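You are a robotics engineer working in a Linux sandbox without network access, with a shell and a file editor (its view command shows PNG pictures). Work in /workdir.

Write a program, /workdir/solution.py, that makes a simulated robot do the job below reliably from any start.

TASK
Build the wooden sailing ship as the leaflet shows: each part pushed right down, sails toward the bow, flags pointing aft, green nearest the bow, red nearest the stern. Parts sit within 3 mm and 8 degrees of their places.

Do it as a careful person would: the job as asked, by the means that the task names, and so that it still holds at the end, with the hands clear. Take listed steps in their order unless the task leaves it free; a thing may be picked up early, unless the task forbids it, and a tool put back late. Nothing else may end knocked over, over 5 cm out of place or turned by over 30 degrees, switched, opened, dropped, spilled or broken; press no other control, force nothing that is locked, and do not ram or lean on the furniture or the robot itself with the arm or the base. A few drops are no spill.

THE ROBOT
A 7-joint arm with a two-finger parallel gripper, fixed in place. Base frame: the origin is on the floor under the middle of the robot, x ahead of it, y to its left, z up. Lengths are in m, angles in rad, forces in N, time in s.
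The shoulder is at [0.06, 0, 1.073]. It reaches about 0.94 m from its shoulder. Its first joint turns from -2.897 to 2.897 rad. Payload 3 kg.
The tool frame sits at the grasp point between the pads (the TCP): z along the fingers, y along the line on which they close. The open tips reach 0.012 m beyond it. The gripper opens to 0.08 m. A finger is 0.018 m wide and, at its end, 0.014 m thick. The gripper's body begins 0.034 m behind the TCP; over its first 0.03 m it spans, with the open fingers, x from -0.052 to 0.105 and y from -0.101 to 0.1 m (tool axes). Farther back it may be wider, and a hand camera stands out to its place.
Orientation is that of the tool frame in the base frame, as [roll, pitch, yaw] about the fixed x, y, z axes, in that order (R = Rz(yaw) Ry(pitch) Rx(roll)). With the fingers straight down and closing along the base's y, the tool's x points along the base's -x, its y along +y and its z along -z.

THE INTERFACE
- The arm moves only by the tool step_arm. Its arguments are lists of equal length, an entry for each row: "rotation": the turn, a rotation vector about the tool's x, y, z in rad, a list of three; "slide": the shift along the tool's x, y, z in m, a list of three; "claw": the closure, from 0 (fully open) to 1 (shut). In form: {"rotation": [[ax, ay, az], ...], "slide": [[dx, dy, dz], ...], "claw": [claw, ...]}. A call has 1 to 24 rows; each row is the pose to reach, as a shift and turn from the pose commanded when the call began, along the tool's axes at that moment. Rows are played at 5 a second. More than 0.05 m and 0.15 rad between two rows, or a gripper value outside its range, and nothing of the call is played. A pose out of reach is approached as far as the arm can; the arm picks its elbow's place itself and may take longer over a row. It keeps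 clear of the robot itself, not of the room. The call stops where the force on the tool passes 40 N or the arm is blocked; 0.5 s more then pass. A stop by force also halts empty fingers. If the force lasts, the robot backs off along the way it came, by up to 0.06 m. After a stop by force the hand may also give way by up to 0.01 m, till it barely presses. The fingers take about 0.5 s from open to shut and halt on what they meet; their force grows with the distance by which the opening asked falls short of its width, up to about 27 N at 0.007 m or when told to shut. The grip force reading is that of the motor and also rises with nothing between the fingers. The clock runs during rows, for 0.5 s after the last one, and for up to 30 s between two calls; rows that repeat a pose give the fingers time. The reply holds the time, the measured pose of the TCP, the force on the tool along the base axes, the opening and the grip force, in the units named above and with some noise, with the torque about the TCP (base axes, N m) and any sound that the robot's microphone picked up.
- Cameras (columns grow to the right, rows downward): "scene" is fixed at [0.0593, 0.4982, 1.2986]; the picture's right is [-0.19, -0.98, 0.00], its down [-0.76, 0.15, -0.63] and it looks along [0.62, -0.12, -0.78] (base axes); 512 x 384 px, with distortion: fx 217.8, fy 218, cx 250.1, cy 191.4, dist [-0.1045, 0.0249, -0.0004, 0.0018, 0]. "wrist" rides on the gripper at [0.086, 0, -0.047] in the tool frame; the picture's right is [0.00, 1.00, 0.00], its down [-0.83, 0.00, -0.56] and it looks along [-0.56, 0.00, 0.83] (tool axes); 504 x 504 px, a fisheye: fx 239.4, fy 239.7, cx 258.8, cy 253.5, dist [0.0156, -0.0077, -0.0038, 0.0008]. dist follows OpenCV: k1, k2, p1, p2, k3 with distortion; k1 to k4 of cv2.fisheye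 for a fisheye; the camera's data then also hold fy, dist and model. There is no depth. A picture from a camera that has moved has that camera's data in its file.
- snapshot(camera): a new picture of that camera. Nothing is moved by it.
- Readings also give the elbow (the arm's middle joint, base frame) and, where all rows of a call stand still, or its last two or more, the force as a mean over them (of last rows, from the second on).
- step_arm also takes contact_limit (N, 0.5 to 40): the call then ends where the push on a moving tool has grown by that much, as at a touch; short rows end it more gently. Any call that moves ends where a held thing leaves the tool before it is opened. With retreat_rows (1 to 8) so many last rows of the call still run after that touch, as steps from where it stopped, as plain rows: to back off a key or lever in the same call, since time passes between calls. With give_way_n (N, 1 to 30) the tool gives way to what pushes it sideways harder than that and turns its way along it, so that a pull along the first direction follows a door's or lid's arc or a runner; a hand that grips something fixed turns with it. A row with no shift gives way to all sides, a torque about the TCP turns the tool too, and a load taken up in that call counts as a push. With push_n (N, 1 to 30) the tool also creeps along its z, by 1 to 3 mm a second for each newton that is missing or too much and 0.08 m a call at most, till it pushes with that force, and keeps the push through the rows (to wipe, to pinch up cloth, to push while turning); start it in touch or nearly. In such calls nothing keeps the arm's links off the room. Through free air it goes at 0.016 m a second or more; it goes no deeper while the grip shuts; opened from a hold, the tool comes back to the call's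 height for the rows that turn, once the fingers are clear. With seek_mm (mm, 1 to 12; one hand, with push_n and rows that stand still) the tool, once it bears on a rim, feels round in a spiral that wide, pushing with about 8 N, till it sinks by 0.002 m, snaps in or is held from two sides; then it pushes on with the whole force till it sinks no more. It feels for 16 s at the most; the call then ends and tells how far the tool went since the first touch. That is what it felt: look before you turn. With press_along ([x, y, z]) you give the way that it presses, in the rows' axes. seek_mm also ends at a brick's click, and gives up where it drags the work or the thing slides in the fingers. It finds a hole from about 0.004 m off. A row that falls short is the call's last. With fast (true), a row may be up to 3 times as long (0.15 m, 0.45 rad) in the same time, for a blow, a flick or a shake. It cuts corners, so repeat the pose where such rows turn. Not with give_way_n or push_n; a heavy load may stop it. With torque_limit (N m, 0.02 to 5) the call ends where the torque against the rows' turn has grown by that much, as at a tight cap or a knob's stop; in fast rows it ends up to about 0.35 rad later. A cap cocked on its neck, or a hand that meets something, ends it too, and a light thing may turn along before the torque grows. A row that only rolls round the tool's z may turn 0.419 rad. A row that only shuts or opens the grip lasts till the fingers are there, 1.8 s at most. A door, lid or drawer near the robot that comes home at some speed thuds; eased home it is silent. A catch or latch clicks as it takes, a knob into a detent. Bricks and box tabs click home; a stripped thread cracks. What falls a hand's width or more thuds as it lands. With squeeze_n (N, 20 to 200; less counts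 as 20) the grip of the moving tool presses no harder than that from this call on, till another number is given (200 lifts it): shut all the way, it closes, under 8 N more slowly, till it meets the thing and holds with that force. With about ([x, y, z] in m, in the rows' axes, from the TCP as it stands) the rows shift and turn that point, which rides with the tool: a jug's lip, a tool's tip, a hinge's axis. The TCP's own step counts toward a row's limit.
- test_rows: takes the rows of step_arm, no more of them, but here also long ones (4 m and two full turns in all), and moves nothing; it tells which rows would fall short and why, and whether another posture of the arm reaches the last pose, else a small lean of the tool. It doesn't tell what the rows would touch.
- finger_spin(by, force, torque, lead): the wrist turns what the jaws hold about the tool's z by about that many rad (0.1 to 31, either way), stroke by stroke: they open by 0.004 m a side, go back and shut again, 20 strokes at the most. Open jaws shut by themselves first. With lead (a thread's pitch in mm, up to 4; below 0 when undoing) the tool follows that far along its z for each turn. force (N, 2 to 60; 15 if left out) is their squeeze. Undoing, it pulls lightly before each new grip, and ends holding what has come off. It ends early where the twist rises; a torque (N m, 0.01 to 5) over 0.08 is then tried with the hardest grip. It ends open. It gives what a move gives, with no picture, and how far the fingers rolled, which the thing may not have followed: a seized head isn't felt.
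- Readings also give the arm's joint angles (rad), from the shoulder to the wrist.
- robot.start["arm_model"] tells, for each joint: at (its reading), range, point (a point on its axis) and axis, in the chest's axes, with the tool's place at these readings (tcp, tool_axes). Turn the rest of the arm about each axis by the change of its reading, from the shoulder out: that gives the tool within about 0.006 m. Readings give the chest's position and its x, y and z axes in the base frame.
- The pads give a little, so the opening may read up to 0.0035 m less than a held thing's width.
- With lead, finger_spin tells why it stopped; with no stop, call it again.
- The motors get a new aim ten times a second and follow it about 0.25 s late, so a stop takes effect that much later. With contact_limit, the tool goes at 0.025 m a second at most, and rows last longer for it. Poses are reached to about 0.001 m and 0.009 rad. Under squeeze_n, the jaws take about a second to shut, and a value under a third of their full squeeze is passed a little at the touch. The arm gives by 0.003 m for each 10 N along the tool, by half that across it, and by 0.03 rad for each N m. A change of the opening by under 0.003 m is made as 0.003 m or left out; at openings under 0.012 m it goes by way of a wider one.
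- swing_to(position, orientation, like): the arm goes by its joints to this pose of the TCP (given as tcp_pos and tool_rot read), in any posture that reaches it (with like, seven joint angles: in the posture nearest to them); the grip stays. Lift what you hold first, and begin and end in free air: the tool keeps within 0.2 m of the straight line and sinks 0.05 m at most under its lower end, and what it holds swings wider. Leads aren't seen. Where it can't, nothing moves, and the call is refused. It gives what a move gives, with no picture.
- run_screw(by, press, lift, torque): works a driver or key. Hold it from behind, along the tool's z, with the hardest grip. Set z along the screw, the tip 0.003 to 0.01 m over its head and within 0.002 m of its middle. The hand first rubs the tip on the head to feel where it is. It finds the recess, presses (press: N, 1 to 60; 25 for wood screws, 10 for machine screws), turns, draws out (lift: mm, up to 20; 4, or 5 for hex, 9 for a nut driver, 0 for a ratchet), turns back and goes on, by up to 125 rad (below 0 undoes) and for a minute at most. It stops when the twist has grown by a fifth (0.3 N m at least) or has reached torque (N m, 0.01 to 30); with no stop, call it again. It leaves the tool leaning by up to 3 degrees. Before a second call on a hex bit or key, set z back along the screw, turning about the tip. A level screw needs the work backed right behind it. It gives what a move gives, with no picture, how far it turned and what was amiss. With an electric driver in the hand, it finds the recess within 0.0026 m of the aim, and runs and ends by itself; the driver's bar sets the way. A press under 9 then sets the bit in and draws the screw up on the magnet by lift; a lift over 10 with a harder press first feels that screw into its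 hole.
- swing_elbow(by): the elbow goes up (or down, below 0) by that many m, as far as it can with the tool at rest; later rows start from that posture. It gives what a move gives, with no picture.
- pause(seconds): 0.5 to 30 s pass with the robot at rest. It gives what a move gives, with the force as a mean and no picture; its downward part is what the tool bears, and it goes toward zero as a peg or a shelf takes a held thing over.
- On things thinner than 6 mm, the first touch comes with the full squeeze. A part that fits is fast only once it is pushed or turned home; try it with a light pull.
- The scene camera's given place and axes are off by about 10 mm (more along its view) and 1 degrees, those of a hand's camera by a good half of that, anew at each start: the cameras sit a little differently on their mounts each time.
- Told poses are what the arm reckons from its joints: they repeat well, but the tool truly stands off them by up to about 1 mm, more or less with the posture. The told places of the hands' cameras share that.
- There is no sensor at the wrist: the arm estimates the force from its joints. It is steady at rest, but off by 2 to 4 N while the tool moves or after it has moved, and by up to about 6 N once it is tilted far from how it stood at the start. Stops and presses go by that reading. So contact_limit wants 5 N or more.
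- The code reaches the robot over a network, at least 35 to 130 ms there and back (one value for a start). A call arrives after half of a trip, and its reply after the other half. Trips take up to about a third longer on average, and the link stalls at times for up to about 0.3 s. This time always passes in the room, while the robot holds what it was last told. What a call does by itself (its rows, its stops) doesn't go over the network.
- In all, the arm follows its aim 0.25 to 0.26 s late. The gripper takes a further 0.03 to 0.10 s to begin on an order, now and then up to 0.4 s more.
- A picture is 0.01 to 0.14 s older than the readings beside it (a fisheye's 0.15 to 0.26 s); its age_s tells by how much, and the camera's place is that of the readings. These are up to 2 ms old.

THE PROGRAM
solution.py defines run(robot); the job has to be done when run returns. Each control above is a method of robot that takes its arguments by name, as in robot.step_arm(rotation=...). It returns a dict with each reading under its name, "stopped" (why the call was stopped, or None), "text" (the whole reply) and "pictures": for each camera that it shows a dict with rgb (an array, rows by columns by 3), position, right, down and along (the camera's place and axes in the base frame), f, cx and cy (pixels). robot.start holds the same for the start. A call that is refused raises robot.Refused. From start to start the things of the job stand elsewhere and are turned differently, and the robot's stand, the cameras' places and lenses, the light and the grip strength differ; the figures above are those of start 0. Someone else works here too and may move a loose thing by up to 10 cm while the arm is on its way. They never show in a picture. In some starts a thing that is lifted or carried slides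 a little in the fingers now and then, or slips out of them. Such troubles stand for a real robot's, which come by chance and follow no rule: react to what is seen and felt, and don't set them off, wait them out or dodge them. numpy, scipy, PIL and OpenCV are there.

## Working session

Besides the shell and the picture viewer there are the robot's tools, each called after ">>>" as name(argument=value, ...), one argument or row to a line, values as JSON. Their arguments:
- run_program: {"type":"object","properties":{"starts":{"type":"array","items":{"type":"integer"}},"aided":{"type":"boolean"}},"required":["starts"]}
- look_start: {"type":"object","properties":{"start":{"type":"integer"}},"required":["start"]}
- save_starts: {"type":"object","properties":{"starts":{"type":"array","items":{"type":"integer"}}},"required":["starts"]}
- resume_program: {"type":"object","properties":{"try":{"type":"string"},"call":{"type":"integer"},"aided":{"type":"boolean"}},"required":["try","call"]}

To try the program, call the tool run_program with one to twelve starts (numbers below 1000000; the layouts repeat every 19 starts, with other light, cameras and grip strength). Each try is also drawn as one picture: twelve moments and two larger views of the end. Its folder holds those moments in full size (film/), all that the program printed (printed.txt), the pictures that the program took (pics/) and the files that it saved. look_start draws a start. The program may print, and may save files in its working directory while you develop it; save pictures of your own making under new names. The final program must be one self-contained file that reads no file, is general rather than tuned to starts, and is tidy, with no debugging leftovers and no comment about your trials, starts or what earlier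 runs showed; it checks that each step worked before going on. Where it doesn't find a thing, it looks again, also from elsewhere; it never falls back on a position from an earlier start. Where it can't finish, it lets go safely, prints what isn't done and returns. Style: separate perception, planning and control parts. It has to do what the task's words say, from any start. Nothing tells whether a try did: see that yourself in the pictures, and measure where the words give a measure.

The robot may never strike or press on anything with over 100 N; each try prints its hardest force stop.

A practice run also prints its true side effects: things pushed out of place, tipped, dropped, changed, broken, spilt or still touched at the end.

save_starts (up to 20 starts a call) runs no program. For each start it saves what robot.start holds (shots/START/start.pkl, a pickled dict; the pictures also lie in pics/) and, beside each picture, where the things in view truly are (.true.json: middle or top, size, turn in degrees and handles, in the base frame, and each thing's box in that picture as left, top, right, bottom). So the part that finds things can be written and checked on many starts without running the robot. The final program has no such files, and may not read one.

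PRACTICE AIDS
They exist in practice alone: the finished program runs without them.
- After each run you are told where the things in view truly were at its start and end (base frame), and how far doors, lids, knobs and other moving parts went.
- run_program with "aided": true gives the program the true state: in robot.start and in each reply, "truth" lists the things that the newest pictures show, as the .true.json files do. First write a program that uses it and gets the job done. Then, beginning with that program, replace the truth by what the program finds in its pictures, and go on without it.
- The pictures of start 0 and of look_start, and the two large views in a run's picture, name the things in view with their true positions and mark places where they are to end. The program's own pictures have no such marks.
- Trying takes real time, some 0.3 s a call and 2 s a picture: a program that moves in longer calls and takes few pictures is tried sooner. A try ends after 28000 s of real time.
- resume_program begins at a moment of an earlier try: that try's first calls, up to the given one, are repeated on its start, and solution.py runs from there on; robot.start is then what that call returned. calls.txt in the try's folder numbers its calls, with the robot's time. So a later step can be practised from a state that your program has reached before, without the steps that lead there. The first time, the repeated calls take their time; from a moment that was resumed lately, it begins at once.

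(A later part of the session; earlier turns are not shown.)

```bash
cd /workdir; ls; ls src dev tmp | head -150; wc -l solution.py src/*; cmp solution.py tmp/final_v1.py && echo same
```

```text
dev
pics
runs
shots
solution.py
src
start0
tmp
dev:
base.py
both.sh
build.py
cal.pkl
common.py
data.py
dbg.py
e1.py
e2.py
e3.py
e4.py
e5.py
e6.py
ed.py
hist.py
lg.py
m2.py
m_drop.py
m_hull.py
m_parts.py
m_sails.py
m_untangle.py
near.py
ps.py
rl.py
room.pkl
sets.pkl
show_found.py
t.py
t_drop.py
t_find.py
t_hold.py
t_kin.py
t_plan.py
view.py
why.py

src:
a_geom.py
b2_parts.py
b3_kinds.py
b_shape.py
c_cam.py
d_fit.py
e2_room.py
e3_track.py
e_find.py
f_kin.py
g_grasp.py
h_plan.py
i_moves.py
j_arm.py
k_look.py
l_job.py

tmp:
a.pkl
a.png
a.png.pkl
b.pkl
b.png
b.png.pkl
bias.py
big.py
clutter_0.pkl
clutter_1.pkl
clutter_10.pkl
clutter_11.pkl
clutter_12.pkl
clutter_13.pkl
clutter_14.pkl
clutter_15.pkl
clutter_16.pkl
clutter_17.pkl
clutter_18.pkl
clutter_2.pkl
clutter_3.pkl
clutter_4.pkl
clutter_5.pkl
clutter_6.pkl
clutter_7.pkl
clutter_8.pkl
clutter_9.pkl
col.npy
e1.py
e2.py
e3.py
e4.py
e5.py
e6.py
e7.py
ends.py
f9.pkl
fail_1.pkl
fail_26.pkl
fail_33.pkl
final_v1.py
find.log
found_0.pkl
found_1.pkl
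found_10.pkl
found_11.pkl
found_12.pkl
found_13.pkl
found_14.pkl
found_15.pkl
found_16.pkl
found_17.pkl
found_18.pkl
found_2.pkl
found_3.pkl
found_4.pkl
found_5.pkl
found_6.pkl
found_7.pkl
found_8.pkl
found_9.pkl
lint.py
m.py
m0.png
m12.png
m18.png
m6.png
o1
o1.txt
o2
o2.txt
p
p1.txt
p2.txt
plan_all.txt
plan_all2.txt
plan_syn.txt
pv.py
q1.py
q10.py
q11.py
q12.py
q13.py
q2.py
q20.py
q21.py
q3.py
q4.py
q5.py
q6.py
q7.py
q8.py
q9.py
  2931 solution.py
   107 src/a_geom.py
   131 src/b2_parts.py
   118 src/b3_kinds.py
   183 src/b_shape.py
   134 src/c_cam.py
   107 src/d_fit.py
   132 src/e2_room.py
   154 src/e3_track.py
   299 src/e_find.py
    94 src/f_kin.py
   275 src/g_grasp.py
   260 src/h_plan.py
   228 src/i_moves.py
   142 src/j_arm.py
   261 src/k_look.py
   366 src/l_job.py
  5922 total
same
```

```bash
cd /workdir; cat src/l_job.py
```

```text
# =============================================================================
# Control: the job
# =============================================================================

class Builder:
    ABOVE = 35 * MM  # how far over a part the hand has a last look
    MISSES = np.array([(0, 0), (0, 0), (1, 0), (-1, 0), (2, 0), (-2, 0), (0, 1), (0, -1)]) * 1.2 * MM

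    def __init__(self, robot):
        self.arm, self.scene, kin = Arm(robot), Scene(), Kinematics(robot.start)
        self.scout, self.planner = Scout(self.arm, kin, self.scene), Planner(kin, self.scene)
        self.prepared, self.uncovered, self.hunts = set(), [], 0
        self.passed_over = None  # the last part for which a close look called for another stance; once is enough

    def empty_seats(self):
        """The empty seats of the leaflet's first step that is not done."""
        return next(filter(None, ([seat for seat in seats if seat not in self.scene.seated] for seats in STEPS)), [])

    def build(self):
        scout = self.scout
        scout.surveyed = resume(self)  #DBG
        for _ in range(110):
            try:
                checkpoint(self)  #DBG
                if not scout.surveyed:
                    scout.survey()
                elif scout.hold:
                    self.lay_down()
                elif scout.suspects:
                    scout.search_suspects()
                elif self.empty_seats():
                    self.advance(self.empty_seats())
                elif self.inspect():
                    return
            except Trouble as trouble:
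                log("TROUBLE", trouble)  #DBG
                print(f"Trying again, as {trouble}.")
                self.recover()
        raise Stuck("too much went wrong")

    def advance(self, seats):
        """Makes one move toward filling the seats."""
        self.scene.caution = 1.0
        move = NO_MOVE if seats[0] in self.prepared else self.planner.precaution(seats)
        if not move.thing:
            self.prepared.update(seats)
            move = self.planner.move_toward(seats)
        if move.thing:
            self.make(move)
        else:
            self.hunt(seats)

    def hunt(self, seats):
        """Goes after a part that is lacking or cannot be taken: looks anew, drags it out, lifts fallen sails, searches."""
        scene, scout = self.scene, self.scout
        self.hunts += 1
        if self.hunts > 10:
            raise Stuck("a part could not be found or taken")
        scene.doubted = [thing for thing in scene.loose if any(thing.kind is seat.kind for seat in seats)]
        fallen = [thing for thing in scene.loose if thing.kind in SAILS and thing.pose[2, 2] < 0.98 and thing not in self.uncovered]
        if scene.doubted and self.hunts % 5 == 1:
            for thing in scene.doubted:
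                scout.lose(thing)
        elif self.hunts % 5 and (move := self.planner.drag_out(scene.doubted)).thing:
            self.make(move)
        elif self.hunts > 1 and (move := self.planner.next_move([(thing, None) for thing in fallen])).thing:
            scout.suspects.append(move.thing.middle)
            self.make(move)
        else:
            scene.failures.clear()
            scout.search_everywhere()

    def inspect(self):
        """Looks the finished ship over; tells whether all its parts are in their places."""
        views = self.scout.around(self.scene.hull.middle, 0.3)
        self.scout.follow_ship(views)
        self.scout.audit_seats(views)
        return not self.empty_seats()

    def recover(self):
        arm, scout = self.arm, self.scout
        self.prepared.clear()
        if scout.hold and not arm.loaded:
            scout.hold = None
            scout.suspects.append(arm.tool[:3, 3])

    def leave(self):
        """Puts down what the hand still holds and takes the hand away."""
        for _ in range(3):
            with contextlib.suppress(Trouble, Stuck):
                if self.arm.loaded:
                    self.lay_down()
        self.recover()
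        with contextlib.suppress(Trouble):
            self.scout.travel(self.scout.high_up(heading(self.arm.tool[:3, 3])))

    def make(self, move):
        log("MOVE", desc(move.thing), "->", move.seat and move.seat.name, "direct" if move.direct else "", "%.1f" % move.cost, "w%.0f tilt %.0f" % (move.stance.width / MM, np.arccos(min(1, -move.stance.tool[2, 2])) / DEG))  #DBG
        with self.attempt(move.stance):
            stance, views = self.approach(move)
            if stance is None:
                return
            if move.drag is not None:
                return self.drag(move.thing, stance, move.drag)
            if stance.width == 0:
                return self.tip(move.thing, stance)
            self.take(move.thing, stance, views)
        if not move.seat:
            self.scene.cleared.append(move.thing.middle)
        hold = self.scout.hold
        for _ in range(4):
            stance = move.seat and hold.square and self.planner.seat_site(move.seat, hold.grasp).stance(0)
            if not stance or not (move.direct or stance.cost < MOVE_COST):
                break
            with self.attempt(stance):
                if self.insert(move.seat, stance):
                    return
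        self.lay_down(move.seat)

    @contextlib.contextmanager
    def attempt(self, stance):
        """Notes the stance if things go wrong in it, so that another is chosen next time."""
        try:
            yield
        except Trouble:
            self.scene.failures.append(stance.tool)
            raise

    def approach(self, move):
        """Looks at the part from above. Returns the stance for it as it truly lies, None if the move is off, and the views."""
        thing, scout = move.thing, self.scout
        self.arm.set_opening(self.arm.FULL_OPENING)
        views = scout.both_sides(shifted(move.stance.tool, move.stance.way + 2 * self.ABOVE * EZ))
        if not views:
            raise Trouble("the part is out of reach")
        seen = refitted(thing, views, self.scene.things, scout.rng)
        log("  seen %.2f" % seen.merit, show(inverse(thing.pose) @ seen.pose), off_truth(seen))  #DBG
        if seen.merit < 0.3:
            scout.lose(thing)
            return None, views
        before, thing.pose = thing.pose, squared(thing.kind, seen.pose)
        apart, angle = gap(before, thing.pose)
        if not scout.audit(views, thing.middle) or apart > 6 * MM or angle > 12 * DEG:
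            return None, views
        stance = self.planner.pick_site(thing, grasps=move.stance.grasp).stance(0)
        if stance and stance.cost < move.stance.cost + 1.5:
            return stance, views
        if thing is self.passed_over and apart < 2.5 * MM:
            thing.pose = before
            return move.stance, views
        self.passed_over = thing
        return None, views

    def come_down(self, stance, goal):
        """Brings the hand over a pose near the stance, and down to it."""
        arm, kin = self.arm, self.scout.kin
        if not self.scout.travel(goal):
            raise Trouble("the place is out of reach")
        if self.scene.obstacles().link_room(kin.links(kin.solve([stance.tool], arm.joints, steps=8)[0]))[0] < -0.1:
            raise Trouble("the arm would touch something")
        if not arm.loaded:
            arm.set_opening(stance.width and stance.width + 2 * PAD_GAP)
        arm.creep(goal)

    def way_out(self, stance):
        return stance.way if stance.way.any() else self.ABOVE * EZ

    def withdraw(self, stance):
        self.arm.move(shifted(self.arm.tool, self.way_out(stance)), self.arm.GENTLE)

    def look_again(self, thing, views):
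        """Adds a view of the part to the others and refines its pose; tells whether it is still there."""
        scout = self.scout
        views.append(self.arm.look())
        if scout.clear_views(thing, views[-1:], 0.5) and scout.sighting(thing, views[-1:]).merit < 0.15:
            scout.lose(thing)
            return False
        seen = refitted(thing, views, self.scene.things)
        log("  again %.2f" % seen.merit, show(inverse(thing.pose) @ seen.pose))  #DBG
        if gap(seen.pose, thing.pose)[0] < 3 * MM:
            thing.pose = squared(thing.kind, seen.pose)
        return True

    def take(self, thing, stance, views):
        arm, scene, scout = self.arm, self.scene, self.scout
        self.come_down(stance, shifted(stance.tool, self.way_out(stance)))
        if not self.look_again(thing, views):
            raise Trouble("the part is gone")
        goal = thing.pose @ stance.grasp.poses[0]
        arrived = arm.feel([goal], 8) or gap(arm.tool, goal)[0] < 2 * MM
        if arrived:
            arm.move(goal)
            arrived = self.look_again(thing, views)
        if arrived:
            arm.shut()
        if not arrived or arm.empty or arm.force > 15:
            log("  miss", arrived, arm.opening, show(inverse(goal) @ arm.tool), arm.joints)  #DBG
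            arm.open(stance.width + 2 * PAD_GAP)
            self.withdraw(stance)
            raise Trouble("the fingers missed the part")
        scene.remove(thing)
        scout.hold, arm.loaded = Hold(thing, views[-1], arm.look(), scene.things), True
        arm.move(shifted(arm.tool, 0.02 * EZ), arm.SLOW)
        arm.move(shifted(arm.tool, 0.02 * EZ), arm.GENTLE)
        scout.look()
        log("  held %.2f" % scout.hold.merits[-1], "square" if scout.hold.square else "askew", show(scout.hold.at @ stance.grasp.poses[0]), off_truth(scout.hold.body(arm.tool)))  #DBG

    def tip(self, sail, stance):
        """Tips over a sail that stands on its back, with the shut fingers."""
        fallen, paths = tipping_push(sail)
        path = min(paths, key=lambda path: gap(path[0], stance.tool)[1])
        self.come_down(stance, path[0])
        self.arm.feel(path[1:], 9)
        log("  tipped", show(inverse(path[-1]) @ self.arm.tool), self.arm.reply["force"])  #DBG
        self.scene.failures.append(stance.tool)
        self.withdraw(stance)
        sail.pose = fallen
        self.confirm(sail)

    def drag(self, thing, stance, way):
        """Pulls a part over the bench by whatever the fingers get hold of; it has to be found anew after that."""
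        arm = self.arm
        self.come_down(stance, shifted(stance.tool, self.way_out(stance)))
        self.scene.failures.append(stance.tool)
        if arm.feel([stance.tool], 8) or gap(arm.tool, stance.tool)[0] < 3 * MM:
            arm.shut()
            log("  nipped", arm.opening, arm.reply["force"])  #DBG
            arm.feel([shifted(arm.tool, 2 * MM * EZ), shifted(arm.tool, way + 2 * MM * EZ)], 7)
            log("  dragged", show(inverse(shifted(stance.tool, way)) @ self.arm.tool), arm.opening, arm.reply["force"])  #DBG
            thing.pose = shifted(thing.pose, way)
        self.let_go(stance)
        self.scout.lose(thing)

    def confirm(self, thing):
        """Looks whether a part has come to rest where it should."""
        scout = self.scout
        views = scout.both_sides(shifted(self.arm.tool, self.ABOVE * EZ))
        seen = refitted(thing, views, self.scene.things, scout.rng)
        log("  laid", desc(seen), "%.2f" % seen.merit, show(inverse(thing.pose) @ seen.pose), off_truth(seen))  #DBG
        if seen.merit < 0.5:
            scout.lose(thing)
        else:
            thing.pose = squared(thing.kind, seen.pose)

    def lay_down(self, seat=None):
        arm, scene, scout = self.arm, self.scene, self.scout
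        hold = scout.hold
        scene.detours[hold.kind] += 1
        for last_try in (False, False, True):
            stance, rest = self.planner.lay_down(hold.kind, hold.grasp, seat)
            if stance is None:
                raise Stuck("there is no room to put a part down")
            scout.travel(shifted(stance.tool, self.ABOVE * EZ))
            if not scout.audit([scout.look()], rest[:3, 3]):
                scout.search_suspects()
            elif last_try or self.as_planned(stance):
                break
        with self.attempt(stance):
            self.come_down(stance, shifted(stance.tool, (0.015 if hold.sure else self.ABOVE) * EZ))
        if by_flap(hold.kind, stance.grasp)[0]:
            self.roll_over(stance)
        else:
            arm.feel([shifted(stance.tool, -0.5 * MM * EZ)], 5)
            self.let_go(stance)
        thing = Thing(hold.kind, rest)
        scene.add([thing])
        self.uncovered.append(thing)
        self.confirm(thing)

    def as_planned(self, stance):
        """Whether the part is still held as it was when the stance was planned."""
        apart, angle = gap(stance.grasp.poses[0], inverse(self.scout.hold.at))
        return apart < 1.5 * MM and angle < 3 * DEG

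    def let_go(self, stance):
        self.arm.open(stance.width + 2 * PAD_GAP)
        self.scout.hold = None
        self.withdraw(stance)

    def roll_over(self, stance):
        """Sets a sail on the edge of its hub, and leads it over into its leaning rest."""
        arm, path = self.arm, rolling_path(stance.grasp)
        arm.feel([shifted(stance.tool, -1.5 * MM * EZ)], 5)
        log("  rolling", show(inverse(stance.tool) @ arm.tool), arm.reply["force"], "tilt %.0f" % (np.arccos(-arm.tool[2, 2]) / DEG), off_truth(self.scout.hold.body(arm.tool)))  #DBG
        for at, width in zip(path.poses[1:], path.widths[1:]):
            arm.open(width)
            arm.move(stance.part @ at, arm.SLOW)
            if DEV.get("film"): arm.look(); log("  roll", [(t["tilt"], t["centre"]) for t in DEV["truth"] if "sail" in t["name"] and np.linalg.norm(t["centre"] - stance.part[:3, 3]) < 0.08], arm.reply["force"] if "force" in arm.reply else "")  #DBG
        self.scout.hold = None
        self.withdraw(stance)

    def seat_goal(self, seat, place, views):
        """The tool's pose with the held part right down at its place in the hull's frame, going by what the seat is on."""
        scene = self.scene
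        base = scene.seated.get(seat.base, scene.hull)
        seen = Thing(base.kind, base.pose)
        spread = (1.5 * MM, 1.5 * MM, MM, 0.005, 0.005, 0.005) if seat.base else (MM, MM, 0.5 * MM, 0.001, 0.001, 0.01)
        support = fit(seen, views, neighbours(base, self.scout.screens(views[-1], base)), (4, 3, 2), spread)
        log("  base %.2f" % support, show(inverse(base.pose) @ seen.pose), "held %.2f" % self.scout.hold.merits[-1], off_truth(self.scout.hold.body(self.arm.tool)))  #DBG
        correction = seen.pose @ inverse(base.pose) if support > 0.25 else np.eye(4)
        return correction @ scene.hull.pose @ place @ inverse(self.scout.hold.at)

    def insert(self, seat, stance):
        """Puts the held part into the seat. Returns False if things have changed so that it needs another stance."""
        arm, scene, scout = self.arm, self.scene, self.scout
        place = min(seat.poses, key=lambda T: gap(scene.hull.pose @ T, stance.part)[1])
        views = scout.both_sides(shifted(stance.tool, (seat.depth + self.ABOVE) * EZ))
        if not views or not scout.follow_ship(views) or not self.as_planned(stance):
            return False
        goal = self.seat_goal(seat, place, views)
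        if max(scout.hold.merits[-3:]) < 0.35:
            raise Trouble("it is not clear how the part is held")
        self.come_down(stance, shifted(goal, (seat.depth + 0.009) * EZ))
        sideways = unit(stance.tool[:3, 1] * (1, 1, 0))
        for miss in self.MISSES:
            view = scout.look()
            if not self.as_planned(stance):
                return False
            goal = self.seat_goal(seat, place, views + [view])
            if self.press(shifted(goal, miss[0] * np.cross(sideways, EZ) + miss[1] * sideways), seat.depth):
                break
            arm.move(shifted(goal, (seat.depth + 0.012) * EZ), arm.GENTLE)
        else:
            raise Trouble("the part does not go in")
        part = Thing(seat.kind, scene.hull.pose @ place)
        scene.fill(seat, part)
        self.hunts = 0
        self.let_go(stance)
        views = scout.both_sides(shifted(arm.tool, self.ABOVE * EZ))
        log("  SEATED", seat.name)  #DBG
        if views and scout.follow_ship(views) and not scout.sits(part, views):
            scout.suspects.append(part.middle)
        return True

    def press(self, goal, depth):
        """Lowers the part, and once it has entered pushes it right down; tells whether it went there."""
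        arm, aim = self.arm, self.arm.corrected(goal)
        for height, gain in ((6.5, 0.8), (4.5, 0.5), (2.5, 0.33)):
            arm.follow([shifted(aim, (depth + height * MM) * EZ)], arm.STEADY)
            aim = between(aim, arm.corrected(goal), gain)
            DEV["hover"] = DEV.get("hover", []) + [((arm.tool @ self.scout.hold.at - goal @ self.scout.hold.at)[:2, 3] / MM).round(1)]  #DBG
        for force in (6, 14):
            arm.play(arm.rows([shifted(aim, -(2 + force / 2) * MM * EZ)], arm.SLOW), contact_limit=force)
            aim, short = arm.corrected(goal), arm.tool[2, 3] - goal[2, 3]
            log("  press", force, "short %.1f" % (short / MM), *DEV.pop("hover", []), ((arm.tool @ self.scout.hold.at - goal @ self.scout.hold.at)[:2, 3] / MM).round(1), arm.reply["force"])  #DBG
            if short < -(1 + force / 2) * MM:
                raise Trouble("the part has passed its seat")
            if short > depth - 0.6 * MM:
                break
        arm.ease_off()
        return short < 3 * MM


def run(robot):
    builder = Builder(robot)
    try:
        builder.build()
    except Stuck as reason:
        print(f"Stopped, as {reason}.")
    finally:  #DBG
        checkpoint(builder)  #DBG
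    builder.leave()
    undone = [seat.name for seats in STEPS for seat in seats if seat not in builder.scene.seated]
    print("Not fitted: " + ", ".join(undone) if undone else "The ship is built.")
```

```bash
cd /workdir; cat src/e3_track.py; cat src/k_look.py
```

```text
# =============================================================================
# Perception: keeping track of things that are known
# =============================================================================

def share_in_view(body, view, others):
    points = body.skin[:80]
    shown = view.shows(points)
    for other in others:
        shown &= ~other.hides(view.eye, points)
    return shown.mean()


def at_rest(thing):
    """The nearest pose in which the part can stay on the bench or in a rack, or None if there is none near."""
    slots = {place[2] for rack in RACKS for kind, place in rack.slots if kind is thing.kind}
    rests = [T for T, _ in thing.kind.rests] + [pose(None, EZ * height * MM) for height in slots]
    poses = [at_rest_about(thing.pose, rest, thing.kind.centre) for rest in rests]
    misfits = [max(apart / (5 * MM), angle / (9 * DEG)) for apart, angle in (gap(at, thing.pose) for at in poses)]
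    return poses[np.argmin(misfits)] if min(misfits) < 1 else None


def refitted(thing, views, others, rng=None):
    """The part as the views show it, at rest if that fits them. With rng, other turns and places nearby are tried too."""
    others = [other for other in others if other is not thing]
    best = settle(Thing(thing.kind, thing.pose), views, others, spread=(3 * MM,) * 3 + (0.08,) * 3)
    if rng:
        variant = best_variant(thing, views, others, rng, 2 if best.merit > 0.55 else 12)
        best = variant if variant.merit > best.merit + 0.03 else best
    if (rest := at_rest(best)) is not None:
        resting = settle(Thing(thing.kind, rest), views, others, (3, 2), (2 * MM, 2 * MM, 0.5 * MM, 0.003, 0.003, 0.1))
        best = resting if resting.merit > best.merit - 0.05 else best
    return best


def foot_edges(view, body, others):
    points, tangents = visible_edges(view, body, others)
    return points[points[:, 2] < 30 * MM], tangents[points[:, 2] < 30 * MM]


def mast_correction(view, held, seated):
    """The level shift that a mast needs beyond what is believed, going by its foot and its hole in one picture.

    held and seated are its believed poses, now and in the hole.
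    """
    foot, mouth, spread = Body(held.shape, held.pose), Body(MAST_HOLE, seated), (2 * MM,) * 2 + (1e-6,) * 4
    supports = fit(foot, [view], [], (4, 3, 2), spread, edges=foot_edges), fit(mouth, [view], [foot], (4, 3, 2), spread)
    log("  hole %.2f %.2f" % supports, *[(np.array([[level(heading(view.tool[:3, 1]) - np.pi / 2)], [level(heading(view.tool[:3, 1]))]]) @ d[:3, 3] / MM).ravel().round(1) for d in (mouth.pose - seated, foot.pose - held.pose)])  #DBG
    return ((mouth.pose - seated) - (foot.pose - held.pose))[:3, 3] * (min(supports) > 0.4)


class Hold:
    """A part between the pads; at is its pose in the tool's frame.

    One picture hardly tells how far away a part is. Its outline is therefore traced while its pose is known,
    and later pictures are only compared with that.
    """

    def __init__(self, thing, open_view, shut_view, others):
        self.kind, self.at, self.merits = thing.kind, inverse(open_view.tool) @ thing.pose, []
        near_side = unit(apply(inverse(thing.pose), open_view.eye) * (1, 1, 0))
        self.stripe = (7 * near_side + np.outer(np.arange(8, 36, 0.25), EZ)) * MM
        self.swings, self.first_shading = lying_spar(thing.kind, thing.pose), self.shading(self.at, open_view)
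        self.trace(open_view)
        self.at = inverse(shut_view.tool) @ thing.pose
        self.pinch(shut_view, others)

    @property
    def grasp(self):
        return Grasps([inverse(self.at)], [self.opening + 0.5 * MM], [0.0])

    @property
    def square(self):
        """Whether the part is known to lie flat between the pads."""
        return self.sure and any(gap(at, self.at)[1] < 4 * DEG for at in self.pinched(self.kind.pinches))

    def body(self, tool=np.eye(4)):
        return Thing(self.kind, tool @ self.at)

    def pinched(self, pinches):
        """The poses that the part takes if the pads come to lie flat on one of the pinches."""
        for block, axis in blocks(pinches):
            side, middle = self.at[:3, axis] * np.sign(self.at[1, axis]), block.mean(1)
            if side[1] > 0.6 and abs(np.ptp(block[axis]) - self.opening - MM) < 2 * MM:
                flat = nudged(self.at, np.r_[0, 0, 0, turn_vector(aligning(side, EY))], apply(self.at, middle))
                yield shifted(flat, -EY * apply(flat, middle))

    def trace(self, view):
        body = self.body(view.tool)
        match = EdgeMatch(view, body, [], 2)
        world, gradient, offset, weight = match.terms(1.2)
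        plain = weight > 0.4 * match.weight
        world += gradient * (offset / np.sum(gradient ** 2, 1))[:, None]
        self.points, self.tangents = apply(inverse(body.pose), world[plain]), match.tangents[plain]

    def traced_edges(self, view, body, _):
        shown = view.shows(apply(body.pose, self.points))
        return self.points[shown], self.tangents[shown]

    def tracked(self, at, view, spread, frame, reaches=(3, 2)):
        """The part with its traced outline fitted to the view, beginning at this pose between the pads."""
        thing = Thing(self.kind, view.tool @ at)
        thing.merit = fit(thing, [view], [], reaches, spread, view.tool @ frame, self.traced_edges)
        return thing

    def shading(self, at, view):
        """How the brightness changes along the near side of a spar's foot, with the spar at this pose between the pads."""
        return unit(np.diff(np.log(sample(view.smooth, view.project(apply(view.tool @ at, self.stripe))).sum(-1).ravel() + 10)))

    def swung(self, at, view):
        """The pose turned about the grip as the view shows it, for a spar that was taken lying: it swings at any touch."""
        poses = [pose(turn(EY * angle * DEG)) @ at for angle in sorted(np.arange(-8, 8.1, 0.25), key=abs)]
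        likeness = [self.shading(at, view) @ self.first_shading for at in poses] if self.swings else [0]
        best = np.argmax(likeness)
        if best > 2: log("  swung %.2f %.2f" % (likeness[0], likeness[best]), show(poses[best] @ inverse(at)), off_truth(Thing(self.kind, view.tool @ poses[best])))  #DBG
        return poses[best] if likeness[best] > 0.6 else at

    def pinch(self, view, others=(), slides=(0,)):
        """Finds how the part came to lie as the fingers shut; it may have slid down by so many mm."""
        self.opening = view.opening
        flat = list(self.pinched(self.kind.pinches))
        seen = [self.tracked(self.swung(at, view), view, (0.7 * MM, 0.5 * MM, 0.7 * MM, 0.003, 0.02, 0.003), np.eye(4))
                for at in flat if gap(at, self.at)[1] < 8 * DEG]
        if not seen or seen[0].merit < 0.45:
            starts = [shifted(view.tool @ at, -slide * MM * EZ)
                      for at in (*flat, *self.pinched(self.kind.ends), self.at) for slide in slides]
            seen = [settle(Thing(self.kind, at), [view], others, spread=(MM, MM, MM, 0.05, 0.05, 0.1), frame=view.tool)
                    for at in starts]
        best = max(seen, key=lambda thing: thing.merit)
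        log("  pinch %.2f open %.1f" % (best.merit, self.opening / MM), len(seen), show(inverse(view.tool) @ best.pose @ inverse(self.at)))  #DBG
        self.at, self.sure = inverse(view.tool) @ best.pose, best.merit > 0.45
        self.trace(view)

    def follow(self, view):
        """Looks whether the part has slid or turned between the pads."""
        if abs(view.opening - self.opening) > MM:
            self.pinch(view, slides=range(0, 25, 3))
        down = unit(-view.tool[2, :3] * (1, 0, 1))
        frame, spread = pose(aligning(EZ, down)), (0.5 * MM, 0.1 * MM, 3 * MM, 0.001, 0.1, 0.001)
        stayed = self.tracked(self.at, view, (1e-6,) * 6, frame, (2,))
        slid = self.tracked(self.at, view, spread, frame)
        if slid.merit < 0.7:
            step = 3 * MM / (self.kind.shape.radius + np.linalg.norm(self.body().middle))
            starts = [nudged(self.at, np.r_[down * way * MM, EY * angle], np.zeros(3))
                      for way in range(-6, 13, 3) for angle in np.r_[-np.arange(step, 0.4, step), np.arange(0, 0.4, step)]]
            tried = sorted((self.tracked(at, view, spread, frame, (4,)) for at in starts), key=lambda thing: -thing.merit)
            tried = [self.tracked(inverse(view.tool) @ thing.pose, view, spread, frame) for thing in tried[:4]]
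            slid = max(slid, *tried, key=lambda thing: thing.merit - np.dot((8, 0.3), gap(thing.pose, stayed.pose)))
        if slid.merit > max(1.3 * stayed.merit, 0.3) + 0.1:
            log("  SLID %.2f %.2f" % (stayed.merit, slid.merit), show(inverse(view.tool) @ slid.pose @ inverse(self.at)), off_truth(slid))  #DBG
            self.at = inverse(view.tool) @ slid.pose
        self.at = self.swung(self.at, view)
        self.merits.append(max(stayed.merit, slid.merit))


# =============================================================================
# Control: going places and looking
# =============================================================================

class Scout:
    """Takes the hand over the things on the bench, and keeps the scene up to date with what the camera shows."""

    def __init__(self, arm, kin, scene):
        self.arm, self.kin, self.scene = arm, kin, scene
        self.rng = np.random.default_rng(0)
        self.hold, self.surveyed = None, False
        self.suspects = []  # places near which a thing has gone missing

    def travel(self, goal):
        """Takes the hand to the goal, or as near above it as is safe; tells whether that is within reach."""
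        arm, obstacles = self.arm, self.scene.obstacles(more=self.scene.as_seated(self.scene.ever_filled))
        for _ in range(3):
            poses = route(self.kin, obstacles, arm.aim, arm.joints, goal, self.hold and self.hold.body())
            if poses is None:
                return False
            try:
                if gap(poses[0], arm.aim)[0] > 2 * MM:
                    arm.move(poses[0])
                if self.kin.elbow_sag(arm.joints) > 0.02:
                    log("  elbow", arm.joints)  #DBG
                    arm.raise_elbow()
                arm.follow(poses, arm.FAST)
                return True
            except FellShort:
                log("  untangle", arm.joints)  #DBG
                arm.raise_elbow()
        return False

    def look(self):
        view = self.arm.look()
        if self.hold:
            self.hold.follow(view)
        return view

    def tour(self, goals):
        return [self.look() for goal in goals if self.travel(goal)]

    def camera_at(self, eye, yaw, dip):
        """The tool's pose in which the camera is at the eye and looks toward yaw, down by dip."""
        along, right = level(yaw) * np.cos(dip) - EZ * np.sin(dip), level(yaw + np.pi / 2)
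        return pose(np.array([right, np.cross(along, right), along]).T, eye) @ inverse(self.arm.mount)

    def within_reach(self, eye, reach=0.68):
        outward = (eye - self.kin.shoulder) * (1, 1, 0)
        return eye - unit(outward) * max(0, np.linalg.norm(outward) - reach)

    def both_sides(self, tool):
        """Views from either side of a pose of the tool, or from the pose itself where those are out of reach."""
        side = 0.04 * unit(tool[:3, 1] * (1, 1, 0))
        side *= np.sign((self.arm.tool[:3, 3] - tool[:3, 3]) @ side) or 1
        views = self.tour([shifted(tool, side), shifted(tool, -side)])
        return views if len(views) == 2 else views + self.tour([tool])

    def aimed_at(self, centre, eye, yaw):
        """The tool's pose for a view of the centre from the eye, or from as near to there as the arm reaches."""
        eyes = [self.within_reach(eye, reach) for reach in np.arange(0.72, 0.45, -0.03)]
        dips = [np.arctan2(eye[2] - BENCH_Z, (centre - eye) @ level(yaw)) for eye in eyes]
        tools = [self.camera_at(eye, yaw, np.clip(dip, 48 * DEG, 80 * DEG)) for eye, dip in zip(eyes, dips)]
        return tools[self.kin.solve(tools, margin=0.2)[1].argmax()]

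    def around(self, centre, height=0.21):
        """Views of a place from all sides."""
        yaw = heading(centre - self.kin.shoulder)
        places = [(-0.14, 0), (-0.05, 0.12), (0.08, 0.08), (0, 0), (0.08, -0.08), (-0.05, -0.12)]
        eyes = [(*centre[:2], BENCH_Z + height) + turn(EZ * yaw) @ (x, y, 0) for x, y in places]
        return self.tour(self.aimed_at(centre, eye, yaw) for eye in eyes)

    def high_up(self, angle):
        """The tool's pose for a view from high above, in this direction from the robot."""
        return self.camera_at(0.42 * level(angle) + 1.13 * EZ, angle, 68 * DEG)

    def overview(self, angles):
        """Views from high above, in these directions from the robot."""
        angles = sorted(angles, reverse=heading(self.arm.tool[:3, 3]) > np.mean(angles))
        return self.tour(map(self.high_up, angles))

    def find_ship(self):
        """Finds the bench and the hull, and from the hull how the camera sits on the hand."""
        scene = self.scene
        for angles in ((0, 40, 80), (100, 60, 20, -20), (-40, 10, 50, 120)):
            views = self.overview(np.multiply(angles, DEG))
            scene.bench = find_bench(views, self.rng)
            scene.hull = find_hull(views, scene.bench, self.rng)
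            if scene.hull:
                along, across, _ = scene.on_bench(scene.hull.pose[:3, 3])
                scene.fixtures = [Thing(LEAFLET, scene.bench @ pose(None, (along + x, across + 0.11, 0))) for x in (-0.2, 0.2)]
                View.mount_error = np.eye(4)
                support = calibrate_on(scene.hull, self.tour(self.hull_viewpoints()), self.rng)
                log("hull %.2f" % support, show(scene.hull.pose), show(View.mount_error))  #DBG
                if support > 0.6:
                    return
        raise Stuck("the hull was not found")

    def hull_viewpoints(self):
        for yaw, dip, x in ((-90, 65, -0.03), (-45, 75, 0.02), (0, 56, -0.03), (0, 80, 0.04),
                            (45, 75, -0.07), (90, 65, 0), (135, 60, 0), (180, 55, 0)):
            yaw, dip = heading(self.scene.bench[:3, 1]) + yaw * DEG, dip * DEG
            eye = apply(self.scene.hull.pose, (x, 0, 0.076)) - 0.19 * (level(yaw) * np.cos(dip) - EZ * np.sin(dip))
            yield self.camera_at(eye, yaw, dip)

    def sweep(self, shift=0.0):
        """Views of the whole work place, in three rows along the bench."""
        bench = self.scene.bench
        middle, hand = self.scene.on_bench([self.scene.hull.middle, self.arm.tool[:3, 3]])[:, 0]
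        places, facing = middle + shift + np.linspace(0.48, -0.48, 7) * (np.sign(hand - middle) or 1), heading(bench[:3, 1])
        goals = []
        for across, height, dip in ((0.26, 0.28, 66), (0.11, 0.28, 66), (-0.04, 0.23, 56)):
            for eye in (self.within_reach(apply(bench, (along, across, height))) for along in places):
                goals.append(self.camera_at(eye, facing + np.clip(heading(eye) - facing, -0.5, 0.5) / 2, dip * DEG))
            places = places[::-1]
        return self.tour(goals)

    def survey(self):
        """Finds everything on the bench."""
        scene = self.scene
        self.find_ship()
        views = self.sweep()
        self.follow_ship(nearest_views(views, scene.hull.middle, 4))
        leaflet = find_leaflet(views, scene.bench, scene.hull, self.rng)
        scene.fixtures = [leaflet] if leaflet else scene.fixtures
        volume = self.discover(views, scene.centre, (0.66, 0.33))
        scene.clutter, self.surveyed = find_clutter(volume, scene.things), True

    def discover(self, views, centre, reach, on_deck=False):
        """Looks for the things that are lacking, so far to either side of the centre, along and across the bench."""
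        scene = self.scene
        middle = scene.on_bench(centre)[:2]
        low, high = np.maximum(middle - reach, (-9, -0.066)), np.maximum(middle + reach, (-9, 0.1))
        volume = Volume(scene.bench, (*low, 0), (*high, 0.3 if on_deck else 0.15), views, [] if on_deck else scene.ship)
        for thing in scene.things:
            volume.erase(thing)
        found = find_things(volume, scene.lacking(), views, scene.things, self.rng)
        for thing in found:
            if thing.kind in PARTS:
                thing.pose = squared(thing.kind, refitted(thing, nearest_views(views, thing.middle, 6), scene.things + found).pose)
        scene.add(found)
        log("found", [desc(t) for t in found] if len(found) < 5 else len(found), "lacking", [k.name for k in scene.lacking()])  #DBG
        return volume

    def search(self, centre):
        """Looks round a place for what has been moved or has fallen."""
        log("search", centre)  #DBG
        views = self.around(centre)
        self.audit(views, centre)
        if np.linalg.norm((self.scene.hull.middle - centre)[:2]) < 0.3 and self.follow_ship(views):
            self.audit_seats(views)
        self.suspects = [place for place in self.suspects if np.linalg.norm((place - centre)[:2]) > 0.06]
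        by_the_hull = self.scene.hull.clearance(np.array([[*centre[:2], BENCH_Z + 0.05]]))[0] < 0.12
        for on_deck in (False, True):
            if self.scene.lacking() and (by_the_hull or not on_deck):
                self.discover(views, centre, (0.18, 0.18), on_deck)

    def search_suspects(self):
        for _ in range(len(self.suspects)):
            if self.suspects:
                self.search(self.suspects.pop())

    def search_everywhere(self):
        scene = self.scene
        views = self.sweep(self.rng.uniform(-0.08, 0.08))
        self.audit(views, scene.hull.middle, np.inf)
        self.follow_ship(nearest_views(views, scene.hull.middle, 4))
        self.audit_seats(views)
        self.discover(views, scene.centre, (0.7, 0.33))

    def lose(self, thing):
        self.scene.remove(thing)
        self.suspects.append(thing.middle)

    def screens(self, view, thing):
        """Whatever may hide the thing in the view."""
        return [other for other in self.scene.things if other is not thing] + ([self.hold.body(view.tool)] if self.hold else [])

    def clear_views(self, thing, views, share=0.7):
        return [view for view in nearest_views(views, thing.middle, 4) if np.linalg.norm(view.eye - thing.middle) < 0.33
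                and share_in_view(thing, view, neighbours(thing, self.screens(view, thing), 0.12)) > share]

    def sighting(self, thing, views, spread=(2 * MM,) * 3 + (0.05,) * 3, reaches=(5, 3, 2)):
        """The thing as the views show it near where it is believed to be."""
        return settle(Thing(thing.kind, thing.pose), views, self.screens(views[-1], thing), reaches, spread)

    def audit(self, views, centre, reach=0.22):
        """Checks that the things near a place are still where they were; tells whether they all are."""
        present = np.linalg.norm((self.scene.hull.middle - centre)[:2]) > reach + 0.1 or self.follow_ship(views, False)
        for thing in self.scene.loose + self.scene.fixtures:
            near = thing.kind is not LEAFLET and np.linalg.norm((thing.middle - centre)[:2]) < reach
            if near and (clear := self.clear_views(thing, views)):
                if (merit := self.sighting(thing, clear).merit) < 0.35: log("  audit", desc(thing), "%.2f" % merit, len(clear))  #DBG
                if self.sighting(thing, clear).merit < 0.15:
                    self.lose(thing)
                    present = False
        return present

    def sits(self, part, views):
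        """Whether the views agree with a part of the ship being in its place."""
        seen = self.sighting(part, views)
        apart, angle = gap(seen.pose, part.pose)
        log("  sits", desc(part), "%.2f" % seen.merit, len(views), show(inverse(part.pose) @ seen.pose), off_truth(part))  #DBG
        return seen.merit > 0.13 and (seen.merit < 0.5 or apart < 7 * MM and angle < 12 * DEG)

    def audit_seats(self, views):
        """Checks which seats are filled, as far as the views show them. What bears a part that sits must sit too."""
        scene, bearing, seats = self.scene, set(), list(itertools.chain(*STEPS))
        for seat in filter(scene.seated.get, seats[::-1]):
            part = scene.seated[seat]
            clear = [] if seat in bearing else self.clear_views(part, views)
            if seat in bearing or len(clear) > 1 and self.sits(part, clear):
                bearing.add(seat.base)
            elif len(clear) > 1:
                log("UNSEAT", seat.name)  #DBG
                scene.unseat(seat)
                self.suspects.append(part.middle)
        for seat in seats:
            if seat not in scene.seated and scene.lacking()[seat.kind] and (seat.base is None or seat.base in scene.seated):
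                for part in (Thing(seat.kind, scene.hull.pose @ T) for T in seat.poses):
                    least = 0.35 if seat in scene.ever_filled else 0.55
                    clear = self.clear_views(part, views, 0.4)
                    if clear and self.sighting(part, clear).merit > least and self.sits(part, clear):
                        scene.fill(seat, part)
                        break

    def follow_ship(self, views, closely=True):
        """Tells whether the ship is still where it was, and finds it anew if not. Close views also refine its pose."""
        scene = self.scene
        views = [view for view in views if share_in_view(scene.hull, view, []) > 0.4]
        if not views:
            return True
        hull = self.sighting(scene.hull, views, (2 * MM,) * 3 + (0.02,) * 3)
        apart, _ = gap(hull.pose, scene.hull.pose)
        if hull.merit < 0.45 or apart > 2 * MM: log("  hull %.2f" % hull.merit, closely, show(inverse(scene.hull.pose) @ hull.pose))  #DBG
        if hull.merit < 0.3 or apart > 6 * MM:
            return self.find_ship_again()
        if closely:
            scene.move_ship(hull.pose)
        return True

    def find_ship_again(self):
        """Looks for the ship from high above; tells whether it has stayed where it was."""
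        scene, before = self.scene, self.scene.hull.pose
        views = self.overview(heading(scene.hull.middle) + np.array([-25, 0, 25]) * DEG)
        rough = find_hull(views, scene.bench, self.rng, before)
        tried = []
        for start in [before] + [rough.pose] * bool(rough):
            for _ in range(2):
                scene.move_ship(start)
                tried.append(self.sighting(scene.hull, views, (0.01,) * 3 + (0.05,) * 3, (8, 5, 3, 2)))
                start = tried[-1].pose
        hull = max(tried, key=lambda thing: thing.merit)
        log("  hull again", ["%.2f" % t.merit for t in tried], show(inverse(before) @ hull.pose))  #DBG
        scene.move_ship(hull.pose if hull.merit > 0.35 else before)
        if hull.merit <= 0.35:
            raise Trouble("the hull is not to be seen")
        apart, angle = gap(hull.pose, before)
        return apart < 6 * MM and angle < 2 * DEG
```

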